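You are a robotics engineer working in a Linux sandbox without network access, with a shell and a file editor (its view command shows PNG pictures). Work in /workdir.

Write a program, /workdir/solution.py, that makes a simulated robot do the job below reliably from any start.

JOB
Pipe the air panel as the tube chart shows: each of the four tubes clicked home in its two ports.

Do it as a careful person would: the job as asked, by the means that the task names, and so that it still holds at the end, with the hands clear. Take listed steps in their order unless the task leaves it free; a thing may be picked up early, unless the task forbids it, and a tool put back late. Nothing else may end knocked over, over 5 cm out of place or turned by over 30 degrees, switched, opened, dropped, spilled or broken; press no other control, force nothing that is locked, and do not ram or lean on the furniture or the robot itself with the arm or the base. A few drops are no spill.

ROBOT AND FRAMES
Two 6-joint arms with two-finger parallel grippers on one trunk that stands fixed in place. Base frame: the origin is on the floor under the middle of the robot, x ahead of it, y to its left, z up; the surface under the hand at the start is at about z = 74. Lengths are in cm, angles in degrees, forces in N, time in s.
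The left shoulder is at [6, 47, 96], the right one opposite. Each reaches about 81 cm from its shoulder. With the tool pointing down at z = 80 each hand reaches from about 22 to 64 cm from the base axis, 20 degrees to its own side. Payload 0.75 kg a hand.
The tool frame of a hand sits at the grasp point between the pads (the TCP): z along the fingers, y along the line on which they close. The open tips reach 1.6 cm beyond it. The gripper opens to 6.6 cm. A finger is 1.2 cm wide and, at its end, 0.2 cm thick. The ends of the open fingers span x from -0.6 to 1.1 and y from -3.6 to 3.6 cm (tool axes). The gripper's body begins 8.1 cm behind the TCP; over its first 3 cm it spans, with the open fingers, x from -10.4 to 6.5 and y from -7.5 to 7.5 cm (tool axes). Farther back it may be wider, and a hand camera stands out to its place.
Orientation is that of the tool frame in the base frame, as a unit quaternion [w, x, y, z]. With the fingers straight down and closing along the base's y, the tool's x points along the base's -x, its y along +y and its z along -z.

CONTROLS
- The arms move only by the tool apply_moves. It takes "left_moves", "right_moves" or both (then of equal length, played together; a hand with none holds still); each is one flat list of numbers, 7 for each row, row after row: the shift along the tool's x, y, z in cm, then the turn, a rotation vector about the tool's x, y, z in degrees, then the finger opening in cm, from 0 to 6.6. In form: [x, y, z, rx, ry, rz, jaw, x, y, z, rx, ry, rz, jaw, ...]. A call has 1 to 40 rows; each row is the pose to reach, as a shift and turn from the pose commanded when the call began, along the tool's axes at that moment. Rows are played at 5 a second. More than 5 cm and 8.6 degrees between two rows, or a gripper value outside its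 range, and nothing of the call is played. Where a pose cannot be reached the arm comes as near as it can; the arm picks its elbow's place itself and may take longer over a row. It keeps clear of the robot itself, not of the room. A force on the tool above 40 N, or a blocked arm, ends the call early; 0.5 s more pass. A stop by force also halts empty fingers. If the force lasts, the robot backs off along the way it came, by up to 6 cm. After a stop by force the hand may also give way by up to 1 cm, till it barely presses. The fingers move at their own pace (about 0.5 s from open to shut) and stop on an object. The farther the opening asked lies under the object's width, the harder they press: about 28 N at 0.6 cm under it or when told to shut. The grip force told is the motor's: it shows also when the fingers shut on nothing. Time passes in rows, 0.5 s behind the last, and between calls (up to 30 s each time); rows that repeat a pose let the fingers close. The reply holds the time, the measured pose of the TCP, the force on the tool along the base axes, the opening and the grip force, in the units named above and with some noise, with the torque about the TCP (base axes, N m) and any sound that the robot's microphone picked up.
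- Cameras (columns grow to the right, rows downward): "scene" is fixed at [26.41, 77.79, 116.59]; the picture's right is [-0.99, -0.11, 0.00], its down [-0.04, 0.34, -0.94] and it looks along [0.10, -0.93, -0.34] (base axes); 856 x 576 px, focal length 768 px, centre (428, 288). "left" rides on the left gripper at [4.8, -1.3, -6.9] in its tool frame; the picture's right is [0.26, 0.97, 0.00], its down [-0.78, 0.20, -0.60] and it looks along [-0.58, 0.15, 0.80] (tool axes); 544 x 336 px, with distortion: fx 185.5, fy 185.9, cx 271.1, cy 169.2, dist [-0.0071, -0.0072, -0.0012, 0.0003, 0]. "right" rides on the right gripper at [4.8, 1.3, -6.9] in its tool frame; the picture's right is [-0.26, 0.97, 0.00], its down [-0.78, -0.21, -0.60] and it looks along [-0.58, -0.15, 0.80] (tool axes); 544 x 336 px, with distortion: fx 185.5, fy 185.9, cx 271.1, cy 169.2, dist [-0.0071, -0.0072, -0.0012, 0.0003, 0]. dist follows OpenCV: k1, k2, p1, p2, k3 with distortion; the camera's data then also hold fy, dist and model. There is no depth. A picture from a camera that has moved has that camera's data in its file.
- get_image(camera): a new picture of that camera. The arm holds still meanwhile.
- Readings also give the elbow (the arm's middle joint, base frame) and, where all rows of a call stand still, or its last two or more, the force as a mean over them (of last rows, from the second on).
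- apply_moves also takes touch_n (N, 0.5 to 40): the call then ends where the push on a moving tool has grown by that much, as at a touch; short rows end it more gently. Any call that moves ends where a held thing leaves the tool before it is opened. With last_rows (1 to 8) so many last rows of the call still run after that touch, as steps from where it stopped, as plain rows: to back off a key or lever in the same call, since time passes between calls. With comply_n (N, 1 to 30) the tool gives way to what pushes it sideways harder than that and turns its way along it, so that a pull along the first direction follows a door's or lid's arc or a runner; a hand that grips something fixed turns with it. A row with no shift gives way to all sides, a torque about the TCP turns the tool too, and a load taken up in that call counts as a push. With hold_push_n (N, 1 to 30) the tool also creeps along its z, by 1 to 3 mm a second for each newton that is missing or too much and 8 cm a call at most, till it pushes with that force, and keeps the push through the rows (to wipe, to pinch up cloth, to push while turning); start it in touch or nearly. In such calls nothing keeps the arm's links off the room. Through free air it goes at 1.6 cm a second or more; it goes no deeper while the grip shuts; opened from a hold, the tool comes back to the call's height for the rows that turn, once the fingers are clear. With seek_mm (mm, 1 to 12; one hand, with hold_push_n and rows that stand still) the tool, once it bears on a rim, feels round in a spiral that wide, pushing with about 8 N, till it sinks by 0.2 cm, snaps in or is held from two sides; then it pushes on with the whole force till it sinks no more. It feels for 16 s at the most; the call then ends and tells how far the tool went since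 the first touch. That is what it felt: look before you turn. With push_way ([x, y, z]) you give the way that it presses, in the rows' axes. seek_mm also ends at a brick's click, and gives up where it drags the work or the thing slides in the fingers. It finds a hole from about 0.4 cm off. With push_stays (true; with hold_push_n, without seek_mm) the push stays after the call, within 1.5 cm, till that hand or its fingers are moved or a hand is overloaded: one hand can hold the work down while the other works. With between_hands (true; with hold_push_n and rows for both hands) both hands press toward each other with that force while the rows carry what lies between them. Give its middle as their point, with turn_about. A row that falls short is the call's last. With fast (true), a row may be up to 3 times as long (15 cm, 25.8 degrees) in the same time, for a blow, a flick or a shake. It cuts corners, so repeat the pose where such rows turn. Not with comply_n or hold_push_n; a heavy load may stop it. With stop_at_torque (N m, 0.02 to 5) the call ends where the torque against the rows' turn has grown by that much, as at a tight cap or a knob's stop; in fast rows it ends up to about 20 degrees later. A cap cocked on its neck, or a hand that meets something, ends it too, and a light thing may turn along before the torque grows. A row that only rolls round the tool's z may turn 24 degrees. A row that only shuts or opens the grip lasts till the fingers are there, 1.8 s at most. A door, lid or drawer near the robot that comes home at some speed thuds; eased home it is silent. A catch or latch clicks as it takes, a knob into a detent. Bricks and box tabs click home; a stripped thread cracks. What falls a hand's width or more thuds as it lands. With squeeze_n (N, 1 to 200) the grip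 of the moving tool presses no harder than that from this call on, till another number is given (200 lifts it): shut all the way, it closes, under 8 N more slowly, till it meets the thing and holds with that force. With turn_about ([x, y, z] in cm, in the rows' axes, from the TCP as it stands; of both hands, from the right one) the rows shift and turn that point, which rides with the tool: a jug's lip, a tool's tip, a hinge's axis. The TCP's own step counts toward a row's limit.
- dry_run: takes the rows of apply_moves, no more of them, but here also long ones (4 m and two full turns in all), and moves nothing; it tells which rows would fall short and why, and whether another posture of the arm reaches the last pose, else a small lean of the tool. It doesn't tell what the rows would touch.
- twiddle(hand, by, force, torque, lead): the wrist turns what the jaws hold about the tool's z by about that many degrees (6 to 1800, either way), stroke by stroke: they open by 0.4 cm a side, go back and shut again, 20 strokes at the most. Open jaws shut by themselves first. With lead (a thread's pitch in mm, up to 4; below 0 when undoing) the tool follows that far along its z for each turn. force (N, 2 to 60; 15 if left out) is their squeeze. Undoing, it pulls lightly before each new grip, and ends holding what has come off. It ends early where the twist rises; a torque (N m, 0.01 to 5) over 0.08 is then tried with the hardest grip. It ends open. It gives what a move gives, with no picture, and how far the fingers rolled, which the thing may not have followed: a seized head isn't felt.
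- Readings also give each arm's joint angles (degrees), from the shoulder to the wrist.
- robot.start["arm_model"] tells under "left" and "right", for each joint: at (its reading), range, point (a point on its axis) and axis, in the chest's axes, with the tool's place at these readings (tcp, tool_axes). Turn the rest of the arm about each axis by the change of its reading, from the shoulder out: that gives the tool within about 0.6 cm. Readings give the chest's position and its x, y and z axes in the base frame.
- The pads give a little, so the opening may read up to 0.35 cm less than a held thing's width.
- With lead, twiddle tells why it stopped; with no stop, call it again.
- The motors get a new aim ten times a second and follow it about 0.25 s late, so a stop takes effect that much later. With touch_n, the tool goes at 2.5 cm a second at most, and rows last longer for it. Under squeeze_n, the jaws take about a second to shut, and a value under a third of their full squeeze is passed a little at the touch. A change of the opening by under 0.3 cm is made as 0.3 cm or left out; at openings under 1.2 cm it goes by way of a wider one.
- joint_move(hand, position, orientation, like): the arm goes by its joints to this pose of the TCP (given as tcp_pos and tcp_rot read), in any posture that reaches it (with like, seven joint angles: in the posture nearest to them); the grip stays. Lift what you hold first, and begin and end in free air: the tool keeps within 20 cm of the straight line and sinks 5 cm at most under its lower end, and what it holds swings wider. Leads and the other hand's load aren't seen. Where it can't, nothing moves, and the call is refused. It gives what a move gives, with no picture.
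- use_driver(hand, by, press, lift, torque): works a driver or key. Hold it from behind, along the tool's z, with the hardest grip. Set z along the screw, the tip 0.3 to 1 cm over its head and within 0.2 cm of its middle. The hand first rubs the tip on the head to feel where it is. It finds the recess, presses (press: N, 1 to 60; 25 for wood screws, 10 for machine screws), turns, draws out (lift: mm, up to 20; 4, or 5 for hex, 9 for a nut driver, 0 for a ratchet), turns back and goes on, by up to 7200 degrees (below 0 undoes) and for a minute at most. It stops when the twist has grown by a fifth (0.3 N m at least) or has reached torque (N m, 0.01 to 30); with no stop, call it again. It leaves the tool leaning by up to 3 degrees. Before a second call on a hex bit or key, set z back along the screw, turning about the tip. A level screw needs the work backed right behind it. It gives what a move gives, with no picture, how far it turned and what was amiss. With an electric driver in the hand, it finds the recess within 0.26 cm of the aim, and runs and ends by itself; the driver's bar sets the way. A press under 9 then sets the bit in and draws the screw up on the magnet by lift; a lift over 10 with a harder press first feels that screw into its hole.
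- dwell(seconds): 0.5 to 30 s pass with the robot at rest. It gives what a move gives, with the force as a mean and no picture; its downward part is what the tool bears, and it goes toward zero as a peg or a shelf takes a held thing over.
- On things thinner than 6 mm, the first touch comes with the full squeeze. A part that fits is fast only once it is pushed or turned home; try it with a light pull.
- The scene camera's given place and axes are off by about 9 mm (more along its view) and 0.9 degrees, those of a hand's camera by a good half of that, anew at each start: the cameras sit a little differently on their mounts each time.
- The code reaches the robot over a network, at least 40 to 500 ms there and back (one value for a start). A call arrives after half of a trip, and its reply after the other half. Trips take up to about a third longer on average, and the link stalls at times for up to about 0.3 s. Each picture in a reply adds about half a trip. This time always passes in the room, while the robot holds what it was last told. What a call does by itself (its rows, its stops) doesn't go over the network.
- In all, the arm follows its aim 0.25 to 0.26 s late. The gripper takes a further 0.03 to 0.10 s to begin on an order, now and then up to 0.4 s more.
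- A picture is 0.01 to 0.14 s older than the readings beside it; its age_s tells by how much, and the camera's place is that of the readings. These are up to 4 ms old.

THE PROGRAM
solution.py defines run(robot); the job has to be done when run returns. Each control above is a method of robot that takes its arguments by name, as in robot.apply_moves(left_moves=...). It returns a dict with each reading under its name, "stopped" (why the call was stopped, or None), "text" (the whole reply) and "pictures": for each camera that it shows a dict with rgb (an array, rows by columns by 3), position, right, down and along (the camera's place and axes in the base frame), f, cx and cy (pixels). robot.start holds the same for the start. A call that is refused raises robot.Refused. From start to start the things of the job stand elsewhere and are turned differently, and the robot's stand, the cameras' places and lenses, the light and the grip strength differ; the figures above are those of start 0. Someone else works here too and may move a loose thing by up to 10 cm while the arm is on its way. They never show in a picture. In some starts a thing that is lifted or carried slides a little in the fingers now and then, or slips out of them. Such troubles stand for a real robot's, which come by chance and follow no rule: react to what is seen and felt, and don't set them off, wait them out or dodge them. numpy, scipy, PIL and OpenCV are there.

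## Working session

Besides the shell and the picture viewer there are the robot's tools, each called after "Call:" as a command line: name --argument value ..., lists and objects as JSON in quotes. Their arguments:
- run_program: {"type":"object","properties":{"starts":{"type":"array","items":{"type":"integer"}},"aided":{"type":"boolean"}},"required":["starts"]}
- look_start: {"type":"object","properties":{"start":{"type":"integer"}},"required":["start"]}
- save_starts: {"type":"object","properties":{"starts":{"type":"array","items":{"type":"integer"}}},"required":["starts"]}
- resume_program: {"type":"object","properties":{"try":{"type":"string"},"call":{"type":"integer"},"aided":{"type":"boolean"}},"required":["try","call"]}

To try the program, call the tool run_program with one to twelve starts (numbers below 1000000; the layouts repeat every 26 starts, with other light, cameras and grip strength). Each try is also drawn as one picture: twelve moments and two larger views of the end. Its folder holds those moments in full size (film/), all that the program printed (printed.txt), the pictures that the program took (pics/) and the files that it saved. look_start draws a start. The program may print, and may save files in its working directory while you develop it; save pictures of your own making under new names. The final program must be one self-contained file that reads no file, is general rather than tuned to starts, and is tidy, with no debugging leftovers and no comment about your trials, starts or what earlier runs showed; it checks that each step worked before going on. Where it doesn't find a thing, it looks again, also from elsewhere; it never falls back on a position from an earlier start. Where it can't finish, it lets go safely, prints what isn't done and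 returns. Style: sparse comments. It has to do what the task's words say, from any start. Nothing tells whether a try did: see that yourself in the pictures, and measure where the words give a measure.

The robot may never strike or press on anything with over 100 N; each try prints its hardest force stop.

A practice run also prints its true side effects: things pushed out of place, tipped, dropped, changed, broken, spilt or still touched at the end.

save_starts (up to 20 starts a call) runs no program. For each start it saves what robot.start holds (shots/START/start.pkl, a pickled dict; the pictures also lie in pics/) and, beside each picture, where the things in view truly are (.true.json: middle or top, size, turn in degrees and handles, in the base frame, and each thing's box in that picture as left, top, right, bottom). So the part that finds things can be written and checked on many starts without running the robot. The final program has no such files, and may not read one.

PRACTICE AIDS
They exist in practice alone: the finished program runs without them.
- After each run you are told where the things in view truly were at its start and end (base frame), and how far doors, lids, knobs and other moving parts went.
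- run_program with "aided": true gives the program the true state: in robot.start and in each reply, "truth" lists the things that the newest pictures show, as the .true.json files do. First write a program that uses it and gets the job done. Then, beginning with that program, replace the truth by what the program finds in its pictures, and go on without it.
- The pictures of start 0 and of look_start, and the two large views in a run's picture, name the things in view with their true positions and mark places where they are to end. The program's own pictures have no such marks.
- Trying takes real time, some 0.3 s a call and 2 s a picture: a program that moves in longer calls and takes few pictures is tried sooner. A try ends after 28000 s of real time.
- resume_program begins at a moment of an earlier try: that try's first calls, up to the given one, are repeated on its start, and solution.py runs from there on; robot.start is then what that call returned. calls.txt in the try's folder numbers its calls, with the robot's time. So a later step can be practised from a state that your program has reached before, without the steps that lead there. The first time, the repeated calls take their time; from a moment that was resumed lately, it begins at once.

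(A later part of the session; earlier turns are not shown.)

View /workdir/runs/029_start125/film.png

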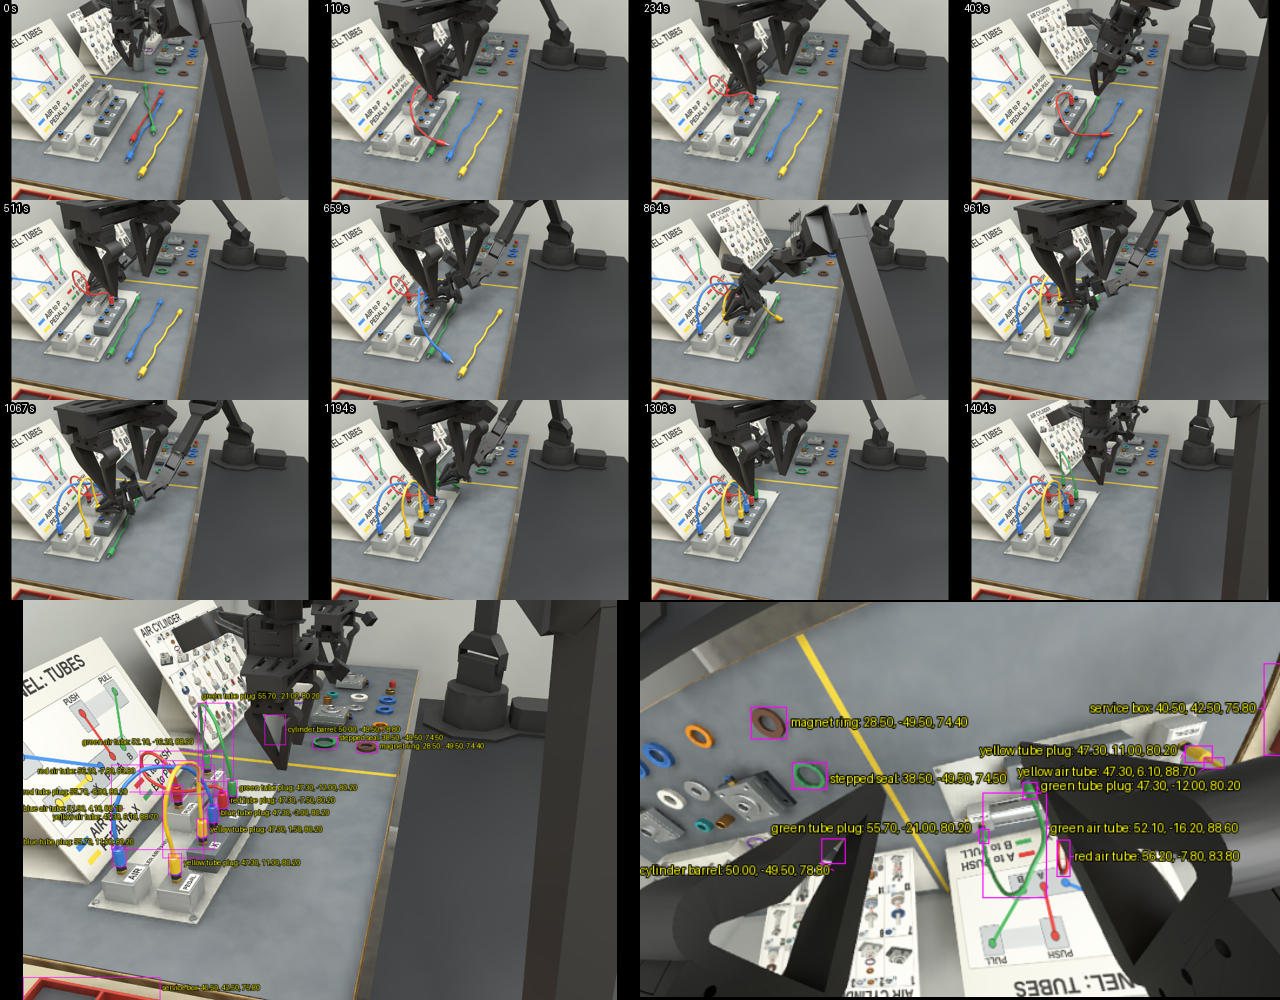

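Call:
run_program --starts '[122,126,128,129,111,138,133,141,146,142,136,169]' --aided true

```text
start 122: the program ran to its end; ended at 780 s after 427 calls; force stops 0; side effects: none; picture: runs/030_start122/film.png
truly, at the start (base frame, cm): blue air tube middle [34.7, 1.4, 74.4]; blue tube plug middle [34.8, 17.8, 74.7], turned 7.0 degrees; blue tube plug middle [34.6, -15.0, 74.7], turned 8.0 degrees; yellow air tube middle [28.3, 9.5, 74.4]; yellow tube plug middle [27.8, 25.9, 74.7], turned 43.0 degrees; yellow tube plug middle [27.9, -6.9, 74.7], turned 0.0 degrees; red air tube middle [37.8, -9.2, 74.4]; red tube plug middle [38.3, 7.2, 74.7], turned 4.0 degrees; red tube plug middle [37.4, -25.5, 74.7], turned 2.0 degrees; green air tube middle [29.3, -6.6, 74.7]; green tube plug middle [26.5, 9.6, 74.8], turned 99.0 degrees; green tube plug middle [31.7, -22.8, 74.7], turned 4.0 degrees; magnet ring middle [28.5, -44.5, 74.4], turned -90.0 degrees; stepped seal middle [38.5, -44.5, 74.5], turned -90.0 degrees; cylinder barrel middle [50.0, -44.5, 78.8], turned -90.0 degrees; service box middle [40.5, 47.5, 75.8], turned -90.0 degrees
truly, at the end (base frame, cm): blue air tube middle [51.9, 9.0, 88.1]; blue tube plug middle [55.7, 16.0, 80.2], turned 137.0 degrees; blue tube plug middle [47.3, 2.0, 80.2], turned 22.0 degrees; yellow air tube middle [47.3, 11.2, 88.7]; yellow tube plug middle [47.3, 16.0, 80.2], turned -156.0 degrees; yellow tube plug middle [47.3, 6.5, 80.2], turned -60.0 degrees; red air tube middle [51.7, -2.9, 88.8]; red tube plug middle [47.3, -2.5, 80.2], turned -159.0 degrees; red tube plug middle [55.7, -3.0, 80.2], turned 5.0 degrees; green air tube middle [51.7, -11.6, 88.6]; green tube plug middle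 [47.3, -7.0, 80.2], turned -157.0 degrees; green tube plug middle [55.7, -16.0, 80.2], turned -15.0 degrees; magnet ring middle [28.5, -44.5, 74.4], turned -90.0 degrees; stepped seal middle [38.5, -44.5, 74.5], turned -90.0 degrees; cylinder barrel middle [50.0, -44.5, 78.8], turned -90.0 degrees; service box middle [40.5, 47.5, 75.8], turned -90.0 degrees
All four tubes are clicked home.

start 126: the program ran to its end; ended at 827 s after 439 calls; force stops 0; side effects: none; picture: runs/030_start126/film.png
truly, at the start (base frame, cm): blue air tube middle [33.7, 6.3, 74.4]; blue tube plug middle [35.3, 22.6, 74.7], turned 2.0 degrees; blue tube plug middle [32.1, -10.0, 74.7], turned 3.0 degrees; yellow air tube middle [24.3, 3.9, 74.4]; yellow tube plug middle [22.9, 20.3, 74.7], turned 11.0 degrees; yellow tube plug middle [25.0, -12.4, 74.7], turned 11.0 degrees; red air tube middle [38.9, 5.1, 74.4]; red tube plug middle [39.1, 21.5, 74.7], turned 5.0 degrees; red tube plug middle [38.7, -11.3, 74.7], turned 3.0 degrees; green air tube middle [29.0, -11.1, 74.4]; green tube plug middle [31.5, 5.1, 74.7], turned 44.0 degrees; green tube plug middle [26.0, -27.2, 74.7], turned 1.0 degrees; magnet ring middle [28.5, -44.5, 74.4], turned -90.0 degrees; stepped seal middle [38.5, -44.5, 74.5], turned -90.0 degrees; cylinder barrel middle [50.0, -44.5, 78.8], turned -90.0 degrees
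truly, at the end (base frame, cm): blue air tube middle [51.8, 9.3, 88.1]; blue tube plug middle [55.7, 16.0, 80.2], turned 177.0 degrees; blue tube plug middle [47.3, 2.0, 80.2], turned 22.0 degrees; yellow air tube middle [47.2, 11.4, 88.7]; yellow tube plug middle [47.3, 6.5, 80.2], turned -58.0 degrees; yellow tube plug middle [47.3, 16.0, 80.2], turned 14.0 degrees; red air tube middle [51.7, -2.6, 88.8]; red tube plug middle [47.3, -2.5, 80.2], turned -177.0 degrees; red tube plug middle [55.7, -3.0, 80.2], turned 52.0 degrees; green air tube middle [51.4, -10.9, 88.5]; green tube plug middle [55.7, -16.0, 80.2], turned -93.0 degrees; green tube plug middle [47.3, -7.0, 80.2], turned 21.0 degrees; magnet ring middle [28.5, -44.5, 74.4], turned -90.0 degrees; stepped seal middle [38.5, -44.5, 74.5], turned -90.0 degrees; cylinder barrel middle [50.0, -44.5, 78.8], turned -90.0 degrees; service box middle [40.5, 47.5, 75.8], turned -90.0 degrees
All four tubes are clicked home.

start 128: the program ran to its end; ended at 1049 s after 562 calls; force stops 0; side effects: none; picture: runs/030_start128/film.png
truly, at the start (base frame, cm): blue air tube middle [33.5, 11.8, 74.4]; blue tube plug middle [30.9, 28.0, 74.7], turned 16.0 degrees; blue tube plug middle [35.9, -4.4, 74.7], turned 17.0 degrees; yellow air tube middle [25.1, 10.2, 74.4]; yellow tube plug middle [25.4, 26.6, 74.7], turned 5.0 degrees; yellow tube plug middle [24.1, -6.2, 74.7], turned 5.0 degrees; red air tube middle [37.7, 3.8, 74.4]; red tube plug middle [38.1, 20.2, 74.7], turned 5.0 degrees; red tube plug middle [37.3, -12.6, 74.7], turned 2.0 degrees; green air tube middle [29.6, -2.3, 74.4]; green tube plug middle [30.8, 14.0, 74.7], turned 31.0 degrees; green tube plug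 middle [27.9, -18.6, 74.7], turned 6.0 degrees; service box middle [40.5, 52.5, 75.8], turned -90.0 degrees; magnet ring middle [28.5, -39.5, 74.4], turned -90.0 degrees; tube chart middle [73.3, 3.3, 87.3], turned -89.0 degrees
truly, at the end (base frame, cm): blue air tube middle [51.8, 14.3, 88.1]; blue tube plug middle [55.7, 21.0, 80.2], turned 166.0 degrees; blue tube plug middle [47.3, 7.0, 80.2], turned 30.0 degrees; yellow air tube middle [47.9, 15.9, 88.7]; yellow tube plug middle [47.3, 21.0, 80.2], turned -134.0 degrees; yellow tube plug middle [47.3, 11.5, 80.2], turned -57.0 degrees; red air tube middle [51.7, 2.4, 88.7]; red tube plug middle [47.3, 2.5, 80.2], turned -161.0 degrees; red tube plug middle [55.7, 2.0, 80.2], turned 9.0 degrees; green air tube middle [51.7, -6.6, 88.6]; green tube plug middle [47.3, -2.0, 80.2], turned -152.0 degrees; green tube plug middle [55.7, -11.0, 80.2], turned -21.0 degrees; magnet ring middle [28.5, -39.5, 74.4], turned -90.0 degrees; stepped seal middle [38.5, -39.5, 74.5], turned -90.0 degrees; cylinder barrel middle [50.0, -39.5, 78.8], turned -90.0 degrees; service box middle [40.5, 52.5, 75.8], turned -90.0 degrees
yellow tube: out of reach
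All four tubes are clicked home.

start 129: the program ran to its end; ended at 971 s after 456 calls; force stops 0; side effects: none; picture: runs/030_start129/film.png
truly, at the start (base frame, cm): blue air tube middle [32.0, -7.4, 74.4]; blue tube plug middle [30.9, 8.9, 74.7], turned 167.0 degrees; blue tube plug middle [34.5, -23.6, 74.7], turned 162.0 degrees; yellow air tube middle [25.7, -6.2, 74.4]; yellow tube plug middle [27.2, 10.1, 74.7], turned 1.0 degrees; yellow tube plug middle [23.7, -22.5, 74.7], turned 1.0 degrees; red air tube middle [39.1, -1.1, 74.4]; red tube plug middle [36.8, 15.1, 74.7], turned -166.0 degrees; red tube plug middle [40.2, -17.4, 74.7], turned 4.0 degrees; green air tube middle [30.7, -6.0, 74.7]; green tube plug middle [35.1, 9.6, 74.7], turned -24.0 degrees; green tube plug middle [30.2, -22.3, 74.8], turned -175.0 degrees; cylinder barrel middle [50.0, -54.5, 78.8], turned -90.0 degrees; stepped seal middle [38.5, -54.5, 74.5], turned -90.0 degrees; magnet ring middle [28.5, -54.5, 74.4], turned -90.0 degrees; tube chart middle [73.9, -12.7, 87.3], turned -91.0 degrees
truly, at the end (base frame, cm): blue air tube middle [51.8, -0.9, 88.1]; blue tube plug middle [55.7, 6.0, 80.2], turned 179.0 degrees; blue tube plug middle [47.3, -8.0, 80.2], turned -27.0 degrees; yellow air tube middle [47.9, 1.1, 88.8]; yellow tube plug middle [47.3, 6.0, 80.2], turned 110.0 degrees; yellow tube plug middle [47.3, -3.5, 80.2], turned 37.0 degrees; red air tube middle [51.7, -12.6, 88.8]; red tube plug middle [47.3, -12.5, 80.2], turned 157.0 degrees; red tube plug middle [55.7, -13.0, 80.2], turned 91.0 degrees; green air tube middle [51.7, -21.2, 88.5]; green tube plug middle [55.7, -26.0, 80.2], turned -60.0 degrees; green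 tube plug middle [47.3, -17.0, 80.2], turned -13.0 degrees; service box middle [40.5, 37.5, 75.8], turned -90.0 degrees; magnet ring middle [28.5, -54.5, 74.4], turned -90.0 degrees; stepped seal middle [38.5, -54.5, 74.5], turned -90.0 degrees
yellow tube: the plug does not stand in the port
All four tubes are clicked home.

start 111: the program ran to its end; ended at 803 s after 471 calls; force stops 0; side effects: none; picture: runs/030_start111/film.png
truly, at the start (base frame, cm): blue air tube middle [39.1, -11.2, 74.6]; blue tube plug middle [31.3, 2.9, 74.8], turned -133.0 degrees; blue tube plug middle [43.9, -26.8, 74.8], turned 16.0 degrees; yellow air tube middle [26.6, -11.4, 74.4]; yellow tube plug middle [24.2, 4.8, 74.7], turned 15.0 degrees; yellow tube plug middle [28.4, -27.7, 74.7], turned 15.0 degrees; red air tube middle [37.6, 4.1, 74.4]; red tube plug middle [36.9, 20.4, 74.7], turned 15.0 degrees; red tube plug middle [38.3, -12.3, 74.7], turned 2.0 degrees; green air tube middle [30.4, 0.7, 74.4]; green tube plug middle [29.8, 17.1, 74.7], turned 140.0 degrees; green tube plug middle [30.5, -15.7, 74.7], turned 10.0 degrees; service box middle [40.5, 47.5, 75.8], turned -90.0 degrees; tube chart middle [72.7, 4.8, 87.3], turned -88.0 degrees; magnet ring middle [28.5, -44.5, 74.4], turned -90.0 degrees; stepped seal middle [38.5, -44.5, 74.5], turned -90.0 degrees
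truly, at the end (base frame, cm): blue air tube middle [50.8, 9.7, 88.0]; blue tube plug middle [47.3, 2.0, 80.2], turned -140.0 degrees; blue tube plug middle [55.7, 16.0, 80.2], turned 148.0 degrees; yellow air tube middle [47.2, 11.4, 88.7]; yellow tube plug middle [47.3, 16.1, 80.2], turned -63.0 degrees; yellow tube plug middle [47.3, 6.5, 80.2], turned 24.0 degrees; red air tube middle [51.7, -2.6, 88.8]; red tube plug middle [47.3, -2.5, 80.2], turned 164.0 degrees; red tube plug middle [55.7, -3.0, 80.2], turned 67.0 degrees; green air tube middle [51.8, -11.5, 88.6]; green tube plug middle [47.3, -7.0, 80.2], turned -164.0 degrees; green tube plug middle [55.7, -16.0, 80.2], turned 4.0 degrees; magnet ring middle [28.5, -44.5, 74.4], turned -90.0 degrees; stepped seal middle [38.5, -44.5, 74.5], turned -90.0 degrees; cylinder barrel middle [50.0, -44.5, 78.8], turned -90.0 degrees; service box middle [40.5, 47.5, 75.8], turned -90.0 degrees
red tube: stopped in row 5 (right hand): the held thing left the tool; the commanded pose is now the measured one
All four tubes are clicked home.

start 138: the program ran to its end; ended at 1100 s after 573 calls; force stops 0; side effects: none; picture: runs/030_start138/film.png
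truly, at the start (base frame, cm): blue air tube middle [34.8, 16.6, 74.4]; blue tube plug middle [34.0, 33.0, 74.7], turned 16.0 degrees; blue tube plug middle [35.4, 0.3, 74.7], turned 16.0 degrees; yellow air tube middle [27.0, 17.6, 74.4]; yellow tube plug middle [28.7, 34.0, 74.7], turned 1.0 degrees; yellow tube plug middle [24.8, 1.4, 74.7], turned -10.0 degrees; red air tube middle [40.0, 9.2, 76.2]; red tube plug middle [36.0, 21.7, 74.7], turned -7.0 degrees; red tube plug middle [51.7, 8.8, 76.8], turned -84.0 degrees; green air tube middle [38.7, 1.0, 74.9]; green tube plug middle [28.0, 8.7, 74.9], turned -95.0 degrees; green tube plug middle [38.2, -13.2, 74.8], turned -20.0 degrees; stepped seal middle [38.5, -34.5, 74.5], turned -90.0 degrees; magnet ring middle [28.5, -34.5, 74.4], turned -90.0 degrees; cylinder barrel middle [50.0, -34.5, 78.8], turned -90.0 degrees
truly, at the end (base frame, cm): blue air tube middle [51.7, 19.0, 88.1]; blue tube plug middle [47.3, 12.0, 80.2], turned -157.0 degrees; blue tube plug middle [55.7, 26.0, 80.2], turned -119.0 degrees; yellow air tube middle [47.3, 21.3, 88.7]; yellow tube plug middle [47.3, 26.0, 80.2], turned -145.0 degrees; yellow tube plug middle [47.3, 16.5, 80.2], turned -43.0 degrees; red air tube middle [52.5, 7.4, 88.9]; red tube plug middle [47.3, 7.5, 80.2], turned -158.0 degrees; red tube plug middle [55.7, 7.0, 80.2], turned -88.0 degrees; green air tube middle [52.5, -1.0, 88.5]; green tube plug middle [47.3, 3.0, 80.2], turned -158.0 degrees; green tube plug middle [55.7, -6.0, 80.2], turned 32.0 degrees; magnet ring middle [28.5, -34.5, 74.4], turned -90.0 degrees; stepped seal middle [38.5, -34.5, 74.5], turned -90.0 degrees; cylinder barrel middle [50.0, -34.5, 78.8], turned -90.0 degrees
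All four tubes are clicked home.

start 133: the program ran to its end; ended at 868 s after 474 calls; force stops 0; side effects: none; picture: runs/030_start133/film.png
truly, at the start (base frame, cm): blue air tube middle [33.8, 8.7, 74.7]; blue tube plug middle [34.8, 25.1, 74.7], turned -4.0 degrees; blue tube plug middle [32.5, -7.7, 74.8], turned 88.0 degrees; yellow air tube middle [25.2, -1.4, 74.4]; yellow tube plug middle [25.7, 15.0, 74.7], turned 4.0 degrees; yellow tube plug middle [24.0, -17.8, 74.7], turned 5.0 degrees; red air tube middle [38.5, -11.7, 74.4]; red tube plug middle [39.7, 4.6, 74.7], turned 2.0 degrees; red tube plug middle [37.1, -28.1, 74.7], turned -1.0 degrees; green air tube middle [34.1, -2.2, 74.4]; green tube plug middle [31.8, 14.1, 74.7], turned -173.0 degrees; green tube plug middle [36.5, -18.4, 74.7], turned 11.0 degrees; service box middle [40.5, 47.5, 75.8], turned -90.0 degrees
truly, at the end (base frame, cm): blue air tube middle [51.9, 9.3, 88.1]; blue tube plug middle [55.7, 16.0, 80.2], turned -162.0 degrees; blue tube plug middle [47.3, 2.0, 80.2], turned 21.0 degrees; yellow air tube middle [47.1, 11.2, 88.7]; yellow tube plug middle [47.3, 16.0, 80.2], turned -134.0 degrees; yellow tube plug middle [47.3, 6.5, 80.2], turned -64.0 degrees; red air tube middle [51.7, -2.7, 88.7]; red tube plug middle [47.3, -2.5, 80.2], turned -158.0 degrees; red tube plug middle [55.7, -3.0, 80.2], turned 4.0 degrees; green air tube middle [51.7, -11.7, 88.6]; green tube plug middle [47.3, -7.0, 80.2], turned -158.0 degrees; green tube plug middle [55.7, -16.0, 80.2], turned -26.0 degrees; magnet ring middle [28.5, -44.5, 74.4], turned -90.0 degrees; stepped seal middle [38.5, -44.5, 74.5], turned -90.0 degrees; cylinder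 barrel middle [50.0, -44.5, 78.8], turned -90.0 degrees; service box middle [40.5, 47.5, 75.8], turned -90.0 degrees
All four tubes are clicked home.

start 141: the program ran to its end; ended at 1316 s after 745 calls; force stops 0; side effects: none; picture: runs/030_start141/film.png
truly, at the start (base frame, cm): blue air tube middle [41.6, 7.3, 76.9]; blue tube plug middle [38.5, 21.2, 74.7], turned -10.0 degrees; blue tube plug middle [53.1, 0.0, 75.8], turned -118.0 degrees; yellow air tube middle [28.3, 2.0, 74.7]; yellow tube plug middle [23.8, 17.3, 74.7], turned 4.0 degrees; yellow tube plug middle [38.3, -10.4, 74.8], turned -134.0 degrees; red air tube middle [35.1, 1.0, 74.4]; red tube plug middle [35.2, 17.4, 74.7], turned -5.0 degrees; red tube plug middle [35.8, -15.4, 74.7], turned 4.0 degrees; green air tube middle [27.3, -6.1, 74.4]; green tube plug middle [30.1, 10.0, 74.7], turned 144.0 degrees; green tube plug middle [24.0, -22.2, 74.7], turned 60.0 degrees; magnet ring middle [28.5, -44.5, 74.4], turned -90.0 degrees; stepped seal middle [38.5, -44.5, 74.5], turned -90.0 degrees
truly, at the end (base frame, cm): blue air tube middle [51.3, 9.7, 88.0]; blue tube plug middle [55.7, 16.0, 80.2], turned -111.0 degrees; blue tube plug middle [47.3, 2.0, 80.2], turned 67.0 degrees; yellow air tube middle [46.5, 10.7, 88.7]; yellow tube plug middle [47.3, 6.5, 80.2], turned -127.0 degrees; yellow tube plug middle [47.3, 16.0, 80.2], turned -101.0 degrees; red air tube middle [51.9, -2.9, 88.7]; red tube plug middle [55.7, -3.0, 80.2], turned -174.0 degrees; red tube plug middle [47.3, -2.5, 80.2], turned -18.0 degrees; green air tube middle [49.1, -14.0, 86.3]; green tube plug middle [47.3, -7.0, 80.2], turned 160.0 degrees; green tube plug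 middle [55.7, -16.0, 80.2], turned -2.0 degrees; magnet ring middle [28.5, -44.5, 74.4], turned -90.0 degrees; stepped seal middle [38.5, -44.5, 74.5], turned -90.0 degrees; cylinder barrel middle [50.0, -44.5, 78.8], turned -90.0 degrees; service box middle [40.5, 47.5, 75.8], turned -90.0 degrees
blue tube: the plug has slid in the fingers
yellow tube: the plug is not where it was
All four tubes are clicked home.

start 146: the program ran to its end; ended at 1258 s after 625 calls; force stops 0; side effects: none; picture: runs/030_start146/film.png
truly, at the start (base frame, cm): blue air tube middle [37.0, 15.4, 74.4]; blue tube plug middle [34.7, 31.6, 74.7], turned 16.0 degrees; blue tube plug middle [39.3, -0.9, 74.7], turned 16.0 degrees; yellow air tube middle [28.4, 8.1, 74.4]; yellow tube plug middle [27.5, 24.5, 74.7], turned 9.0 degrees; yellow tube plug middle [28.7, -8.3, 74.7], turned 10.0 degrees; red air tube middle [42.9, 4.4, 74.4]; red tube plug middle [43.3, 20.8, 74.7], turned 5.0 degrees; red tube plug middle [42.5, -12.0, 74.7], turned 2.0 degrees; green air tube middle [33.6, 1.2, 74.4]; green tube plug middle [35.5, 17.4, 74.7], turned 35.0 degrees; green tube plug middle [31.0, -15.1, 74.7], turned 3.0 degrees; service box middle [45.5, 57.5, 75.8], turned -90.0 degrees; magnet ring middle [33.5, -34.5, 74.4], turned -90.0 degrees
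truly, at the end (base frame, cm): blue air tube middle [56.8, 19.2, 88.1]; blue tube plug middle [60.7, 26.0, 80.2], turned 139.0 degrees; blue tube plug middle [52.3, 12.0, 80.2], turned 26.0 degrees; yellow air tube middle [52.2, 21.4, 88.7]; yellow tube plug middle [52.3, 16.5, 80.2], turned -35.0 degrees; yellow tube plug middle [52.3, 26.0, 80.2], turned 37.0 degrees; red air tube middle [56.7, 6.5, 88.7]; red tube plug middle [60.7, 7.0, 80.2], turned 155.0 degrees; red tube plug middle [52.3, 7.5, 80.2], turned -83.0 degrees; green air tube middle [56.7, -1.7, 88.6]; green tube plug middle [52.3, 3.0, 80.2], turned -164.0 degrees; green tube plug middle [60.7, -6.0, 80.2], turned -20.0 degrees; magnet ring middle [33.5, -34.5, 74.4], turned -90.0 degrees; stepped seal middle [43.5, -34.5, 74.5], turned -90.0 degrees; cylinder barrel middle [55.0, -34.5, 78.8], turned -90.0 degrees; bumper ring middle [31.8, -48.0, 74.4], turned -90.0 degrees
red tube: the plug has slid in the fingers
yellow tube: the plug has slid in the fingers
green tube: stopped in row 6 (right hand): the held thing left the tool; the commanded pose is now the measured one
All four tubes are clicked home.

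start 142: the program ran to its end; ended at 870 s after 466 calls; force stops 0; side effects: none; picture: runs/030_start142/film.png
truly, at the start (base frame, cm): blue air tube middle [34.9, -12.2, 74.4]; blue tube plug middle [36.5, 4.1, 74.7], turned 2.0 degrees; blue tube plug middle [33.2, -28.5, 74.7], turned 2.0 degrees; yellow air tube middle [27.2, -2.2, 74.4]; yellow tube plug middle [27.0, 14.2, 74.7], turned 7.0 degrees; yellow tube plug middle [26.8, -18.6, 74.7], turned 7.0 degrees; red air tube middle [38.3, 3.7, 74.4]; red tube plug middle [40.0, 20.0, 74.7], turned 0.0 degrees; red tube plug middle [36.5, -12.6, 74.7], turned -2.0 degrees; green air tube middle [34.4, -3.0, 74.4]; green tube plug middle [36.0, 13.3, 74.7], turned 30.0 degrees; green tube plug middle [32.3, -19.3, 74.7], turned 4.0 degrees; cylinder barrel middle [50.0, -49.5, 78.8], turned -90.0 degrees; stepped seal middle [38.5, -49.5, 74.5], turned -90.0 degrees; magnet ring middle [28.5, -49.5, 74.4], turned -90.0 degrees; cylinder base middle [38.7, -63.0, 76.2], turned -90.0 degrees
truly, at the end (base frame, cm): blue air tube middle [52.3, 4.1, 88.1]; blue tube plug middle [55.7, 11.0, 80.2], turned 134.0 degrees; blue tube plug middle [47.3, -3.0, 80.2], turned 33.0 degrees; yellow air tube middle [47.4, 6.5, 88.7]; yellow tube plug middle [47.3, 1.5, 80.2], turned -95.0 degrees; yellow tube plug middle [47.3, 11.0, 80.2], turned 40.0 degrees; red air tube middle [51.6, -7.7, 88.9]; red tube plug middle [47.3, -7.5, 80.2], turned 157.0 degrees; red tube plug middle [55.7, -8.0, 80.3], turned 91.0 degrees; green air tube middle [51.7, -16.6, 88.6]; green tube plug middle [47.3, -12.0, 80.2], turned -154.0 degrees; green tube plug middle [55.7, -21.0, 80.2], turned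 -3.0 degrees; magnet ring middle [28.5, -49.5, 74.4], turned -90.0 degrees; stepped seal middle [38.5, -49.5, 74.5], turned -90.0 degrees; service box middle [40.5, 42.5, 75.8], turned -90.0 degrees; cylinder barrel middle [50.0, -49.5, 78.8], turned -90.0 degrees
blue tube: the plug has slid in the fingers
All four tubes are clicked home.

start 136: the program ran to its end; ended at 1140 s after 575 calls; force stops 0; side effects: none; picture: runs/030_start136/film.png
truly, at the start (base frame, cm): blue air tube middle [36.7, 0.7, 74.4]; blue tube plug middle [36.7, 17.1, 74.7], turned -2.0 degrees; blue tube plug middle [35.5, -15.7, 74.7], turned -7.0 degrees; yellow air tube middle [31.9, 16.7, 74.4]; yellow tube plug middle [30.7, 33.1, 74.7], turned 6.0 degrees; yellow tube plug middle [32.5, 0.3, 74.7], turned 7.0 degrees; red air tube middle [45.7, -0.2, 74.4]; red tube plug middle [45.7, 16.2, 74.7], turned 6.0 degrees; red tube plug middle [45.5, -16.6, 74.7], turned 3.0 degrees; green air tube middle [38.3, 15.9, 74.6]; green tube plug middle [41.1, 32.1, 74.8], turned -7.0 degrees; green tube plug middle [34.7, -0.1, 74.7], turned 165.0 degrees; magnet ring middle [33.5, -34.5, 74.4], turned -90.0 degrees; stepped seal middle [43.5, -34.5, 74.5], turned -90.0 degrees; cylinder barrel middle [55.0, -34.5, 78.8], turned -90.0 degrees
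truly, at the end (base frame, cm): blue air tube middle [56.5, 19.7, 88.1]; blue tube plug middle [60.7, 26.0, 80.2], turned 106.0 degrees; blue tube plug middle [52.3, 12.0, 80.2], turned 57.0 degrees; yellow air tube middle [52.0, 21.3, 88.7]; yellow tube plug middle [52.3, 26.0, 80.2], turned -151.0 degrees; yellow tube plug middle [52.3, 16.5, 80.2], turned -93.0 degrees; red air tube middle [56.8, 7.2, 88.9]; red tube plug middle [60.7, 7.0, 80.2], turned 64.0 degrees; red tube plug middle [52.3, 7.5, 80.2], turned 22.0 degrees; green air tube middle [56.8, -1.4, 88.7]; green tube plug middle [52.3, 3.0, 80.2], turned 153.0 degrees; green tube plug middle [60.7, -6.0, 80.2], turned 43.0 degrees; magnet ring middle [33.5, -34.5, 74.4], turned -90.0 degrees; stepped seal middle [43.5, -34.5, 74.5], turned -90.0 degrees; cylinder barrel middle [55.0, -34.5, 78.8], turned -90.0 degrees
blue tube: the plug has slid in the fingers
All four tubes are clicked home.

start 169: the program ran to its end; ended at 922 s after 473 calls; force stops 0; side effects: none; picture: runs/030_start169/film.png
truly, at the start (base frame, cm): blue air tube middle [39.0, 3.9, 74.4]; blue tube plug middle [40.7, 20.2, 74.7], turned -11.0 degrees; blue tube plug middle [38.6, -12.5, 74.7], turned -7.0 degrees; yellow air tube middle [29.1, 11.2, 74.4]; yellow tube plug middle [28.7, 27.6, 74.7], turned 8.0 degrees; yellow tube plug middle [28.8, -5.2, 74.7], turned 8.0 degrees; red air tube middle [45.7, -0.2, 74.4]; red tube plug middle [44.5, 16.1, 74.7], turned 10.0 degrees; red tube plug middle [46.9, -16.6, 74.7], turned 8.0 degrees; green air tube middle [37.0, 16.3, 74.4]; green tube plug middle [40.8, 32.3, 74.7], turned 49.0 degrees; green tube plug middle [32.8, 0.4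, 74.7], turned 42.0 degrees; magnet ring middle [33.5, -34.5, 74.4], turned -90.0 degrees; stepped seal middle [43.5, -34.5, 74.5], turned -90.0 degrees; cylinder barrel middle [55.0, -34.5, 78.8], turned -90.0 degrees; service box middle [45.5, 57.5, 75.8], turned -90.0 degrees
truly, at the end (base frame, cm): blue air tube middle [56.7, 19.0, 88.2]; blue tube plug middle [60.7, 26.0, 80.2], turned 109.0 degrees; blue tube plug middle [52.3, 12.0, 80.2], turned 30.0 degrees; yellow air tube middle [52.0, 21.5, 88.7]; yellow tube plug middle [52.3, 16.5, 80.2], turned -59.0 degrees; yellow tube plug middle [52.3, 26.0, 80.2], turned 42.0 degrees; red air tube middle [56.6, 7.2, 88.9]; red tube plug middle [60.7, 7.0, 80.2], turned 85.0 degrees; red tube plug middle [52.3, 7.5, 80.2], turned 34.0 degrees; green air tube middle [56.8, -1.5, 88.6]; green tube plug middle [52.3, 3.0, 80.2], turned -166.0 degrees; green tube plug middle [60.7, -6.0, 80.2], turned 1.0 degrees; magnet ring middle [33.5, -34.5, 74.4], turned -90.0 degrees; stepped seal middle [43.5, -34.5, 74.5], turned -90.0 degrees; cylinder barrel middle [55.0, -34.5, 78.8], turned -90.0 degrees
All four tubes are clicked home.
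```

```bash
cd /workdir; grep '!!!!' runs/030*/notes.txt | cut -c1-170; for s in 111 146; do echo == $s; grep -B14 -A22 '!!!! trouble stopped' runs/030_start$s/notes.txt | grep -vE "path|look|seat|est-truth" | cut -c1-170; done; echo == 142; grep -E "==== pipe|snap|stands" runs/030_start142/notes.txt | head -9 | cut -c1-130
```

```text
runs/030_start111/notes.txt:102 p28 180s !!!! trouble stopped in row 5 (right hand): the held thing left the tool; the commanded pose is now the measured one
runs/030_start128/notes.txt:363 p100 696s !!!! trouble out of reach
runs/030_start128/notes.txt:480 p135 903s !!!! trouble gone PULL
runs/030_start129/notes.txt:408 p108 887s !!!! trouble the plug does not stand in the port
runs/030_start136/notes.txt:309 p74 649s !!!! trouble the plug has slid in the fingers
runs/030_start141/notes.txt:456 p118 815s !!!! trouble the plug has slid in the fingers
runs/030_start141/notes.txt:675 p172 1212s !!!! trouble the plug is not where it was
runs/030_start142/notes.txt:124 p33 242s !!!! trouble the plug has slid in the fingers
runs/030_start146/notes.txt: 17 p5  41s !!!! trouble the plug has slid in the fingers
runs/030_start146/notes.txt: 20 p6  47s !!!! trouble recover lay there is no place to lay the plug
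runs/030_start146/notes.txt:396 p111 811s !!!! trouble the plug has slid in the fingers
runs/030_start146/notes.txt:538 p149 1089s !!!! trouble stopped in row 6 (right hand): the held thing left the tool; the commanded pose is now the measured one
== 111
 93 p26 167s   plug [40.16 -17.61 75.05] [-0.92 0.04 -0.39] 0.92 off [-2.13 -0.47 3.24] [1.28 0.50 -3.49]
 95 p27 170s   plug [40.15 -17.59 75.04] [-0.92 0.05 -0.39] 0.93 off [0.06 0.02 -0.06] [0.39 0.50 -0.38]
 96 p27 172s   down [-0.20 -0.12 0.42]
 97 p27 174s   down [-0.08 -0.01 0.10] [-5.40 -3.10 3.60]
 98 p27 176s   grip 1.35
100 p28 178s   held [0.29 -0.03 1.15] 51.49 [70] free [0.29 -0.03 1.15] 51.54 0.84 1.35
100 p28 178s insert PUSH 75
102 p28 180s     ['stopped in row 5 (right hand): the held thing left the tool; the commanded pose is now the measured one']
102 p28 180s !!!! trouble stopped in row 5 (right hand): the held thing left the tool; the commanded pose is now the measured one
108 p28 188s restate [] [-0.19 -0.21 -0.67]
120 p34 195s found red ([40.12 -21.44 75.10] [-0.83 -0.48 -0.29] 2.79)
120 p34 195s found green ([30.35 -14.87 74.76] [0.05 -1.00 -0.00] 2.38) ([29.78 16.42 74.76] [-0.07 1.00 -0.00] 1.87)
120 p34 195s found blue ([34.39 9.21 74.76] [0.01 1.00 0.00] 2.69) ([29.19 -21.27 74.76] [-0.02 -1.00 -0.00] 2.10)
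120 p34 195s found yellow ([28.05 -26.97 74.94] [0.12 -0.98 0.16] 1.80) ([24.27 4.01 74.76] [-0.18 0.98 -0.00] 0.48)
120 p34 195s prio {'red': 0, 'green': 60, 'blue': 35, 'yellow': 35} {'red': 0, 'green': 60, 'blue': 35, 'yellow': 35} {('green', 'blue'): 3}
121 p34 195s ==== pipe right red [40.12 -21.44 75.10] 52 [0.25 0.14 -0.96] PUSH 1.77 0
126 p35 204s   plug [40.13 -21.47 75.11] [-0.87 -0.39 -0.30] 0.91 off [-2.07 -0.03 2.25] [2.27 -0.09 -5.05]
128 p36 207s   plug [40.10 -21.45 75.08] [-0.87 -0.39 -0.30] 0.92 off [-0.30 0.20 -1.01] [0.82 -1.34 -0.64]
== 146
529 p147 1072s   plug [40.10 -11.99 75.73] [-0.91 -0.13 -0.40] 0.88 off [-2.24 -0.08 2.90] [-2.23 0.50 3.72]
531 p148 1075s   plug [40.11 -12.01 75.72] [-0.91 -0.12 -0.40] 0.88 off [-0.10 -0.00 0.07] [-0.26 -0.00 0.33]
532 p148 1078s   down [-0.21 -0.07 0.41]
533 p148 1081s   down [0.00 0.04 -0.07] [-4.20 -3.60 2.00]
534 p148 1082s   grip 1.35
536 p149 1085s   held [0.37 -0.01 1.06] 51.51 [73] free [0.33 -0.02 1.08] 46.57 0.89 1.35
536 p149 1085s insert PULL 70
538 p149 1089s     ['stopped in row 6 (right hand): the held thing left the tool; the commanded pose is now the measured one']
538 p149 1089s !!!! trouble stopped in row 6 (right hand): the held thing left the tool; the commanded pose is now the measured one
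544 p149 1098s restate [] [0.17 -0.09 -0.34]
556 p155 1108s found green ([40.24 -13.15 75.55] [-0.86 -0.18 -0.47] 3.30)
556 p155 1108s prio {'green': 0} {'green': 0} {}
557 p155 1108s ==== pipe right green [40.24 -13.15 75.55] 60 [0.39 0.34 -0.85] PULL 4.65 0
== 142
  1 p0   0s ==== pipe left red [39.33 19.33 74.76] 60 [0.00 0.00 -1.00] A 4.41 0
 39 p10  86s   stands [-0.21 0.01 0.70] [0.00 0.03 -1.00] 0.74
 43 p10  96s     ['heard: snap']
 46 p11 100s   stands [0.06 -0.03 -0.00] [-0.04 0.01 -1.00] 0.61
 56 p14 111s ==== pipe right red [37.99 -19.14 75.22] 52 [0.36 0.12 -0.93] PUSH 2.05 0
 89 p24 175s   stands [-0.01 -0.16 0.61] [0.05 0.12 -0.99] 0.83
 94 p24 189s     ['heard: snap']
 97 p25 193s   stands [-0.03 -0.09 0.14] [-0.02 -0.01 -1.00] 0.78
107 p28 206s ==== pipe right blue [33.58 -27.81 74.76] 68 [0.00 0.00 -1.00] P 2.90 0
```

```bash
cd /workdir && echo == 129; grep -B42 -A22 '!!!! trouble the plug does not' runs/030_start129/notes.txt | grep -vE "path|look|seat" | cut -c1-150; echo == 128; grep -B14 -A3 '!!!! trouble out' runs/030_start128/notes.txt | cut -c1-170
```

```text
== 129
376 p98 822s found yellow ([36.13 -8.74 75.06] [-0.95 0.14 -0.29] 1.39)
376 p98 822s prio {'yellow': 0} {'yellow': 0} {}
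377 p98 822s ==== pipe right yellow [36.13 -8.74 75.06] 76 [0.28 -0.04 -0.96] X 5.98 0
382 p99 833s   plug [36.11 -8.77 74.87] [-0.96 0.08 -0.28] 0.93 off [-0.99 -0.08 3.35] [-0.91 1.13 2.87]
384 p100 837s   plug [36.06 -8.77 74.95] [-0.95 0.08 -0.29] 0.97 off [-0.05 0.07 0.40] [-0.19 -0.57 0.55]
385 p100 840s   down [-0.21 0.14 0.48]
386 p100 843s   down [0.04 0.02 0.01] [-1.30 -1.90 1.20]
387 p100 844s   grip 1.37
389 p101 847s   held [0.38 -0.03 0.95] 72.62 [84] free [0.38 -0.03 0.95] 72.66 0.84 1.37
389 p101 847s       est-truth rad/tan/z [0.03 0.11 -0.14] tilt 70.03 72
389 p101 847s insert X -15
393 p103 855s   held [0.43 -0.01 0.86] 75.42 [58, 7] free [0.43 -0.00 0.83] 75.25 0.59 1.37
393 p103 855s       est-truth rad/tan/z [-0.09 0.00 -0.01] tilt 2.65 2
393 p103 855s   tip [0.22 -0.24 2.27] tilt 2.65
396 p105 859s   held [0.42 0.01 0.81] 77.40 [55, 11] free [0.39 -0.00 0.85] 78.04 0.62 1.37
396 p105 859s       est-truth rad/tan/z [-0.10 0.10 0.03] tilt 1.88 1
396 p105 859s   tip [0.27 0.01 1.01] tilt 1.88
396 p105 859s   spot 0.00 0.00
397 p105 863s     at [-0.00 -0.02 0.42]
398 p105 866s    peck [-0.02 0.00 -0.07] [-2.10 -3.90 5.90]
399 p105 869s     in [-0.13 0.04 -0.41] [0.10 0.40 6.10] 0
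400 p105 872s     in [-0.14 0.03 -0.72] [-1.70 -3.20 5.90] 0
401 p105 875s     in [-0.13 0.03 -0.74] [-1.60 -2.70 6.70] 0
402 p105 878s     in [-0.14 0.03 -0.76] [2.10 -1.30 6.90] 1
404 p107 878s   held [0.43 0.01 0.80] 77.30 [57, 10] free [0.45 0.01 0.83] 74.39 0.58 1.37
404 p107 878s       est-truth rad/tan/z [-0.15 0.12 0.03] tilt 1.96 1
404 p107 878s   in [-0.19 0.11 -0.79] 1.96
408 p108 887s   stands [-0.26 0.13 0.55] [-0.12 0.06 -0.99] 0.75
408 p108 887s !!!! trouble the plug does not stand in the port
425 p114 911s found yellow ([55.20 -8.61 75.06] [0.88 -0.48 -0.00] 0.41)
425 p114 911s prio {'yellow': 0} {'yellow': 0} {}
== 128
351 p98 668s   heights {'A': np.float64(81.083291511004), 'PUSH': np.float64(81.01820985056158), 'B': np.float64(81.10234441231984), 'PULL': np.float64(80.85530221538869)
351 p98 668s found yellow ([24.74 -5.56 74.76] [-0.04 -1.00 -0.00] 2.34) ([25.82 25.67 74.76] [-0.03 1.00 0.00] 1.93)
351 p98 668s prio {'yellow': 0} {'yellow': 0} {}
352 p98 668s ==== pipe left yellow [25.82 25.67 74.76] 52 [0.00 0.00 -1.00] PEDAL 2.41 0
352 p98 668s   path [0.36] 12
354 p98 676s   path [1.05 1.17] 35
357 p99 684s   look left 31 [-0.14 -0.03 -0.00]
357 p99 684s   plug [25.80 25.86 74.54] [0.04 1.00 0.00] 0.91 off [-1.81 -0.41 3.42] [0.45 0.56 -4.48]
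359 p100 688s   look left 0 [0.00 0.00 0.00]
359 p100 688s   plug [25.84 25.84 74.59] [0.04 1.00 0.00] 0.90 off [0.10 -0.08 -0.09] [0.29 0.22 -0.37]
360 p100 691s   down [0.06 -0.09 0.61]
361 p100 693s   down [0.08 -0.14 0.22] [-1.40 1.30 7.70]
362 p100 695s   grip 1.37
363 p100 696s     ["left hand out of reach, approached as far as the arm can: row 3 (row 3: the arm would meet the robot's body; short by 1.0 cm and 0.0 degrees)"]
363 p100 696s !!!! trouble out of reach
364 p100 696s   hoist 0
366 p101 700s   look left 18 [0.00 0.00 0.00]
366 p101 700s   held [0.34 0.02 1.36] 51.52 [66] free [0.34 0.02 1.36] 52.46 0.69 1.34
```

```bash
cd /workdir && echo == 129; grep -A70 '!!!! trouble the plug does not' runs/030_start129/notes.txt | grep -vE "path|look" | cut -c1-150 | grep -vE "seat (A|B|P|AIR|PULL|PUSH|PEDAL) " | head -40; echo == 128; grep -E "seat PULL|gone|again|stands|====" runs/030_start128/notes.txt | cut -c1-170 | tail -28;  echo == 146; sed -n 9,40p runs/030_start146/notes.txt | cut -c1-170
```

```text
== 129
408 p108 887s !!!! trouble the plug does not stand in the port
425 p114 911s found yellow ([55.20 -8.61 75.06] [0.88 -0.48 -0.00] 0.41)
425 p114 911s prio {'yellow': 0} {'yellow': 0} {}
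432 p117 922s ==== again X left -20
439 p119 937s   stands [-0.09 0.03 0.64] [0.07 -0.02 -1.00] 0.74
439 p119 937s   heel [-0.14 0.06 -0.18]
440 p119 940s   heel [-0.05 0.03 -0.12]
443 p119 948s   press 10 [-0.20 0.18 0.19] [1.90 -2.50 5.70] 0.59
444 p119 952s     ['heard: snap']
444 p119 952s   press 17 [-0.06 0.08 -0.40] [-0.90 0.40 15.40] 0.59
447 p120 956s   stands [-0.13 0.04 0.13] [-0.01 -0.01 -1.00] 0.64
456 p123 968s   seat X [] []
456 p123 968s prio {} {} {}
== 128
215 p58 419s   seat PULL [0.26] [0.30]
216 p58 419s ==== pipe left blue [36.43 -3.78 74.76] 52 [0.00 0.00 -1.00] P 3.16 0
250 p68 495s   stands [-0.10 -0.14 0.68] [0.05 0.07 -1.00] 0.76
259 p69 517s   stands [-0.17 -0.06 0.05] [0.02 -0.01 -1.00] 0.64
268 p72 529s   seat PULL [0.17] [0.29]
282 p78 546s   seat PULL [0.18] [0.32]
283 p78 546s ==== pipe left blue [37.08 22.93 75.27] 60 [0.40 -0.02 -0.92] AIR 3.56 0
319 p88 619s   stands [-0.03 -0.05 0.76] [-0.05 0.02 -1.00] 0.67
328 p89 639s   stands [-0.40 -0.02 -0.06] [0.08 -0.01 -1.00] 0.68
337 p92 652s   seat PULL [0.16] [0.29]
351 p98 668s   seat PULL [0.17 1.00] [0.29 1.00]
352 p98 668s ==== pipe left yellow [25.82 25.67 74.76] 52 [0.00 0.00 -1.00] PEDAL 2.41 0
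391 p108 744s   seat PULL [0.15] [0.27]
405 p114 761s   seat PULL [0.17] [0.32]
406 p114 761s ==== pipe left yellow [27.74 -6.95 74.76] 52 [0.00 0.00 -1.00] PEDAL 1.39 0
448 p125 853s   stands [0.04 -0.09 0.69] [0.02 0.08 -1.00] 0.85
457 p126 874s   stands [-0.06 -0.01 0.09] [0.08 0.06 -1.00] 0.78
466 p129 886s   seat PULL [0.17] [0.29]
480 p135 903s   seat PULL [0.16] [0.30]
480 p135 903s !!!! trouble gone PULL
480 p135 903s ==== again PULL right 70
487 p137 920s   stands [-0.10 -0.15 0.12] [0.03 0.06 -1.00] 0.67
496 p140 933s   seat PULL [0.18] [0.31]
497 p140 933s ==== pipe left yellow [43.85 32.49 75.10] 68 [0.33 -0.15 -0.93] X 4.81 0
530 p150 997s   stands [-0.07 -0.04 0.62] [-0.03 -0.02 -1.00] 0.59
539 p151 1017s   stands [-0.04 0.03 0.02] [0.00 -0.02 -1.00] 0.62
548 p154 1031s   seat PULL [0.16] [0.29]
562 p160 1048s   seat PULL [0.17] [0.30]
== 146
  1 p0   0s ==== pipe right red [42.22 -11.01 74.76] 76 [0.00 0.00 -1.00] A 3.36 0
  1 p0   0s   path [0.24] 8
  3 p0  11s   path [0.72 0.78] 24
  6 p1  17s   look right 88 [0.28 -0.09 0.30]
  6 p1  17s   plug [42.25 -11.10 74.74] [-0.03 -1.00 -0.00] 0.84 off [-1.20 0.33 4.11] [-1.15 -0.83 -3.86]
  8 p2  21s   look right 26 [0.00 0.00 0.00]
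  8 p2  21s   plug [42.21 -11.23 74.76] [-0.03 -1.00 0.00] 0.76 off [0.03 -0.17 -0.30] [0.18 -0.62 -0.07]
  9 p2  24s   down [0.13 0.09 0.69]
 10 p2  27s   down [0.05 0.04 -0.08] [-3.30 -3.50 0.20]
 11 p2  28s   grip 1.35
 13 p3  31s   look right 29 [0.00 0.00 0.00]
 13 p3  31s   held [0.29 -0.01 0.99] 76.35 [61] free [0.26 -0.02 1.03] 78.01 0.71 1.35
 13 p3  31s       est-truth rad/tan/z [0.02 -0.05 -0.02] tilt 89.78 90
 13 p3  31s insert A 30
 13 p3  31s   path [1.20 1.20 1.23 1.26 1.26 1.26] 40
 16 p4  41s   look right 158 [0.17 -0.02 0.10]
 17 p5  41s   held [0.05 0.00 1.62] 106.19 [26, 32] free [-0.06 -0.01 1.84] 101.29 0.48 1.35
 17 p5  41s       est-truth rad/tan/z [0.05 -0.02 -0.03] tilt 30.21 31
 17 p5  41s   tip [-0.69 -0.30 2.92] tilt 30.21
 17 p5  41s   along -0.03 bite -0.04
 17 p5  41s !!!! trouble the plug has slid in the fingers
 18 p5  41s   hoist 0.30
 20 p6  47s   look right 0 [0.00 0.00 0.00]
 20 p6  47s   held [0.05 0.02 1.63] 106.55 [45] free [0.03 0.02 1.68] 105.87 0.60 1.35
 20 p6  47s       est-truth rad/tan/z [-0.06 0.15 -0.21] tilt 31.13 31
 20 p6  47s !!!! trouble recover lay there is no place to lay the plug
 21 p6  50s     ['heard: thud, thud']
 21 p6  50s   path [0.72 0.72] 24
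 24 p6  58s   path [0.24 0.24] 8
 28 p8  61s   look left 113 [-0.08 0.09 0.04]
 29 p9  61s   look right 57 [0.23 0.17 0.04]
 29 p9  61s   path [0.18 0.18] 6
```

```bash
cd /workdir && python3 - <<'E'
import glob,cv2,numpy as np
F=sorted((f for f in glob.glob('runs/030_start128/pics/*.png') if not f.split('/')[-1].startswith('000_')),key=lambda f:int(f.split('/')[-1].split('_')[0]))
print(F[126:135])
a=cv2.imread(F[132]); print(a.shape)
cv2.imwrite('v/s.png',a)
E
grep -h "seat " runs/029*/notes.txt runs/030*/notes.txt runs/026*/notes.txt | python3 -c "
import sys,re,numpy as np
v=[]
for l in sys.stdin:
    m=re.findall(r'\[([^\]]*)\]',l)
    v+=list(zip(map(float,m[0].split()),map(float,m[1].split())))
v=np.array(v); print(len(v)); print(np.histogram(v[:,1],[0,.05,.1,.15,.2,.25,.3,.4,.7,3]))
"; grep -B12 "gone B" runs/026_start145/notes.txt | grep "seat B"
```

```text
['runs/030_start128/pics/503_scene.png', 'runs/030_start128/pics/504_left.png', 'runs/030_start128/pics/505_right.png', 'runs/030_start128/pics/510_scene.png', 'runs/030_start128/pics/511_left.png', 'runs/030_start128/pics/512_right.png', 'runs/030_start128/pics/517_scene.png', 'runs/030_start128/pics/518_left.png', 'runs/030_start128/pics/519_right.png']
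(576, 856, 3)
3285
(array([  72,   21,    7,   11,   12,   18,   62,  133, 2949]), array([0.  , 0.05, 0.1 , 0.15, 0.2 , 0.25, 0.3 , 0.4 , 0.7 , 3.  ]))
241 p62 404s   seat B [0.00 0.00 0.53 0.00] [0.01 0.05 0.53 0.04]
```

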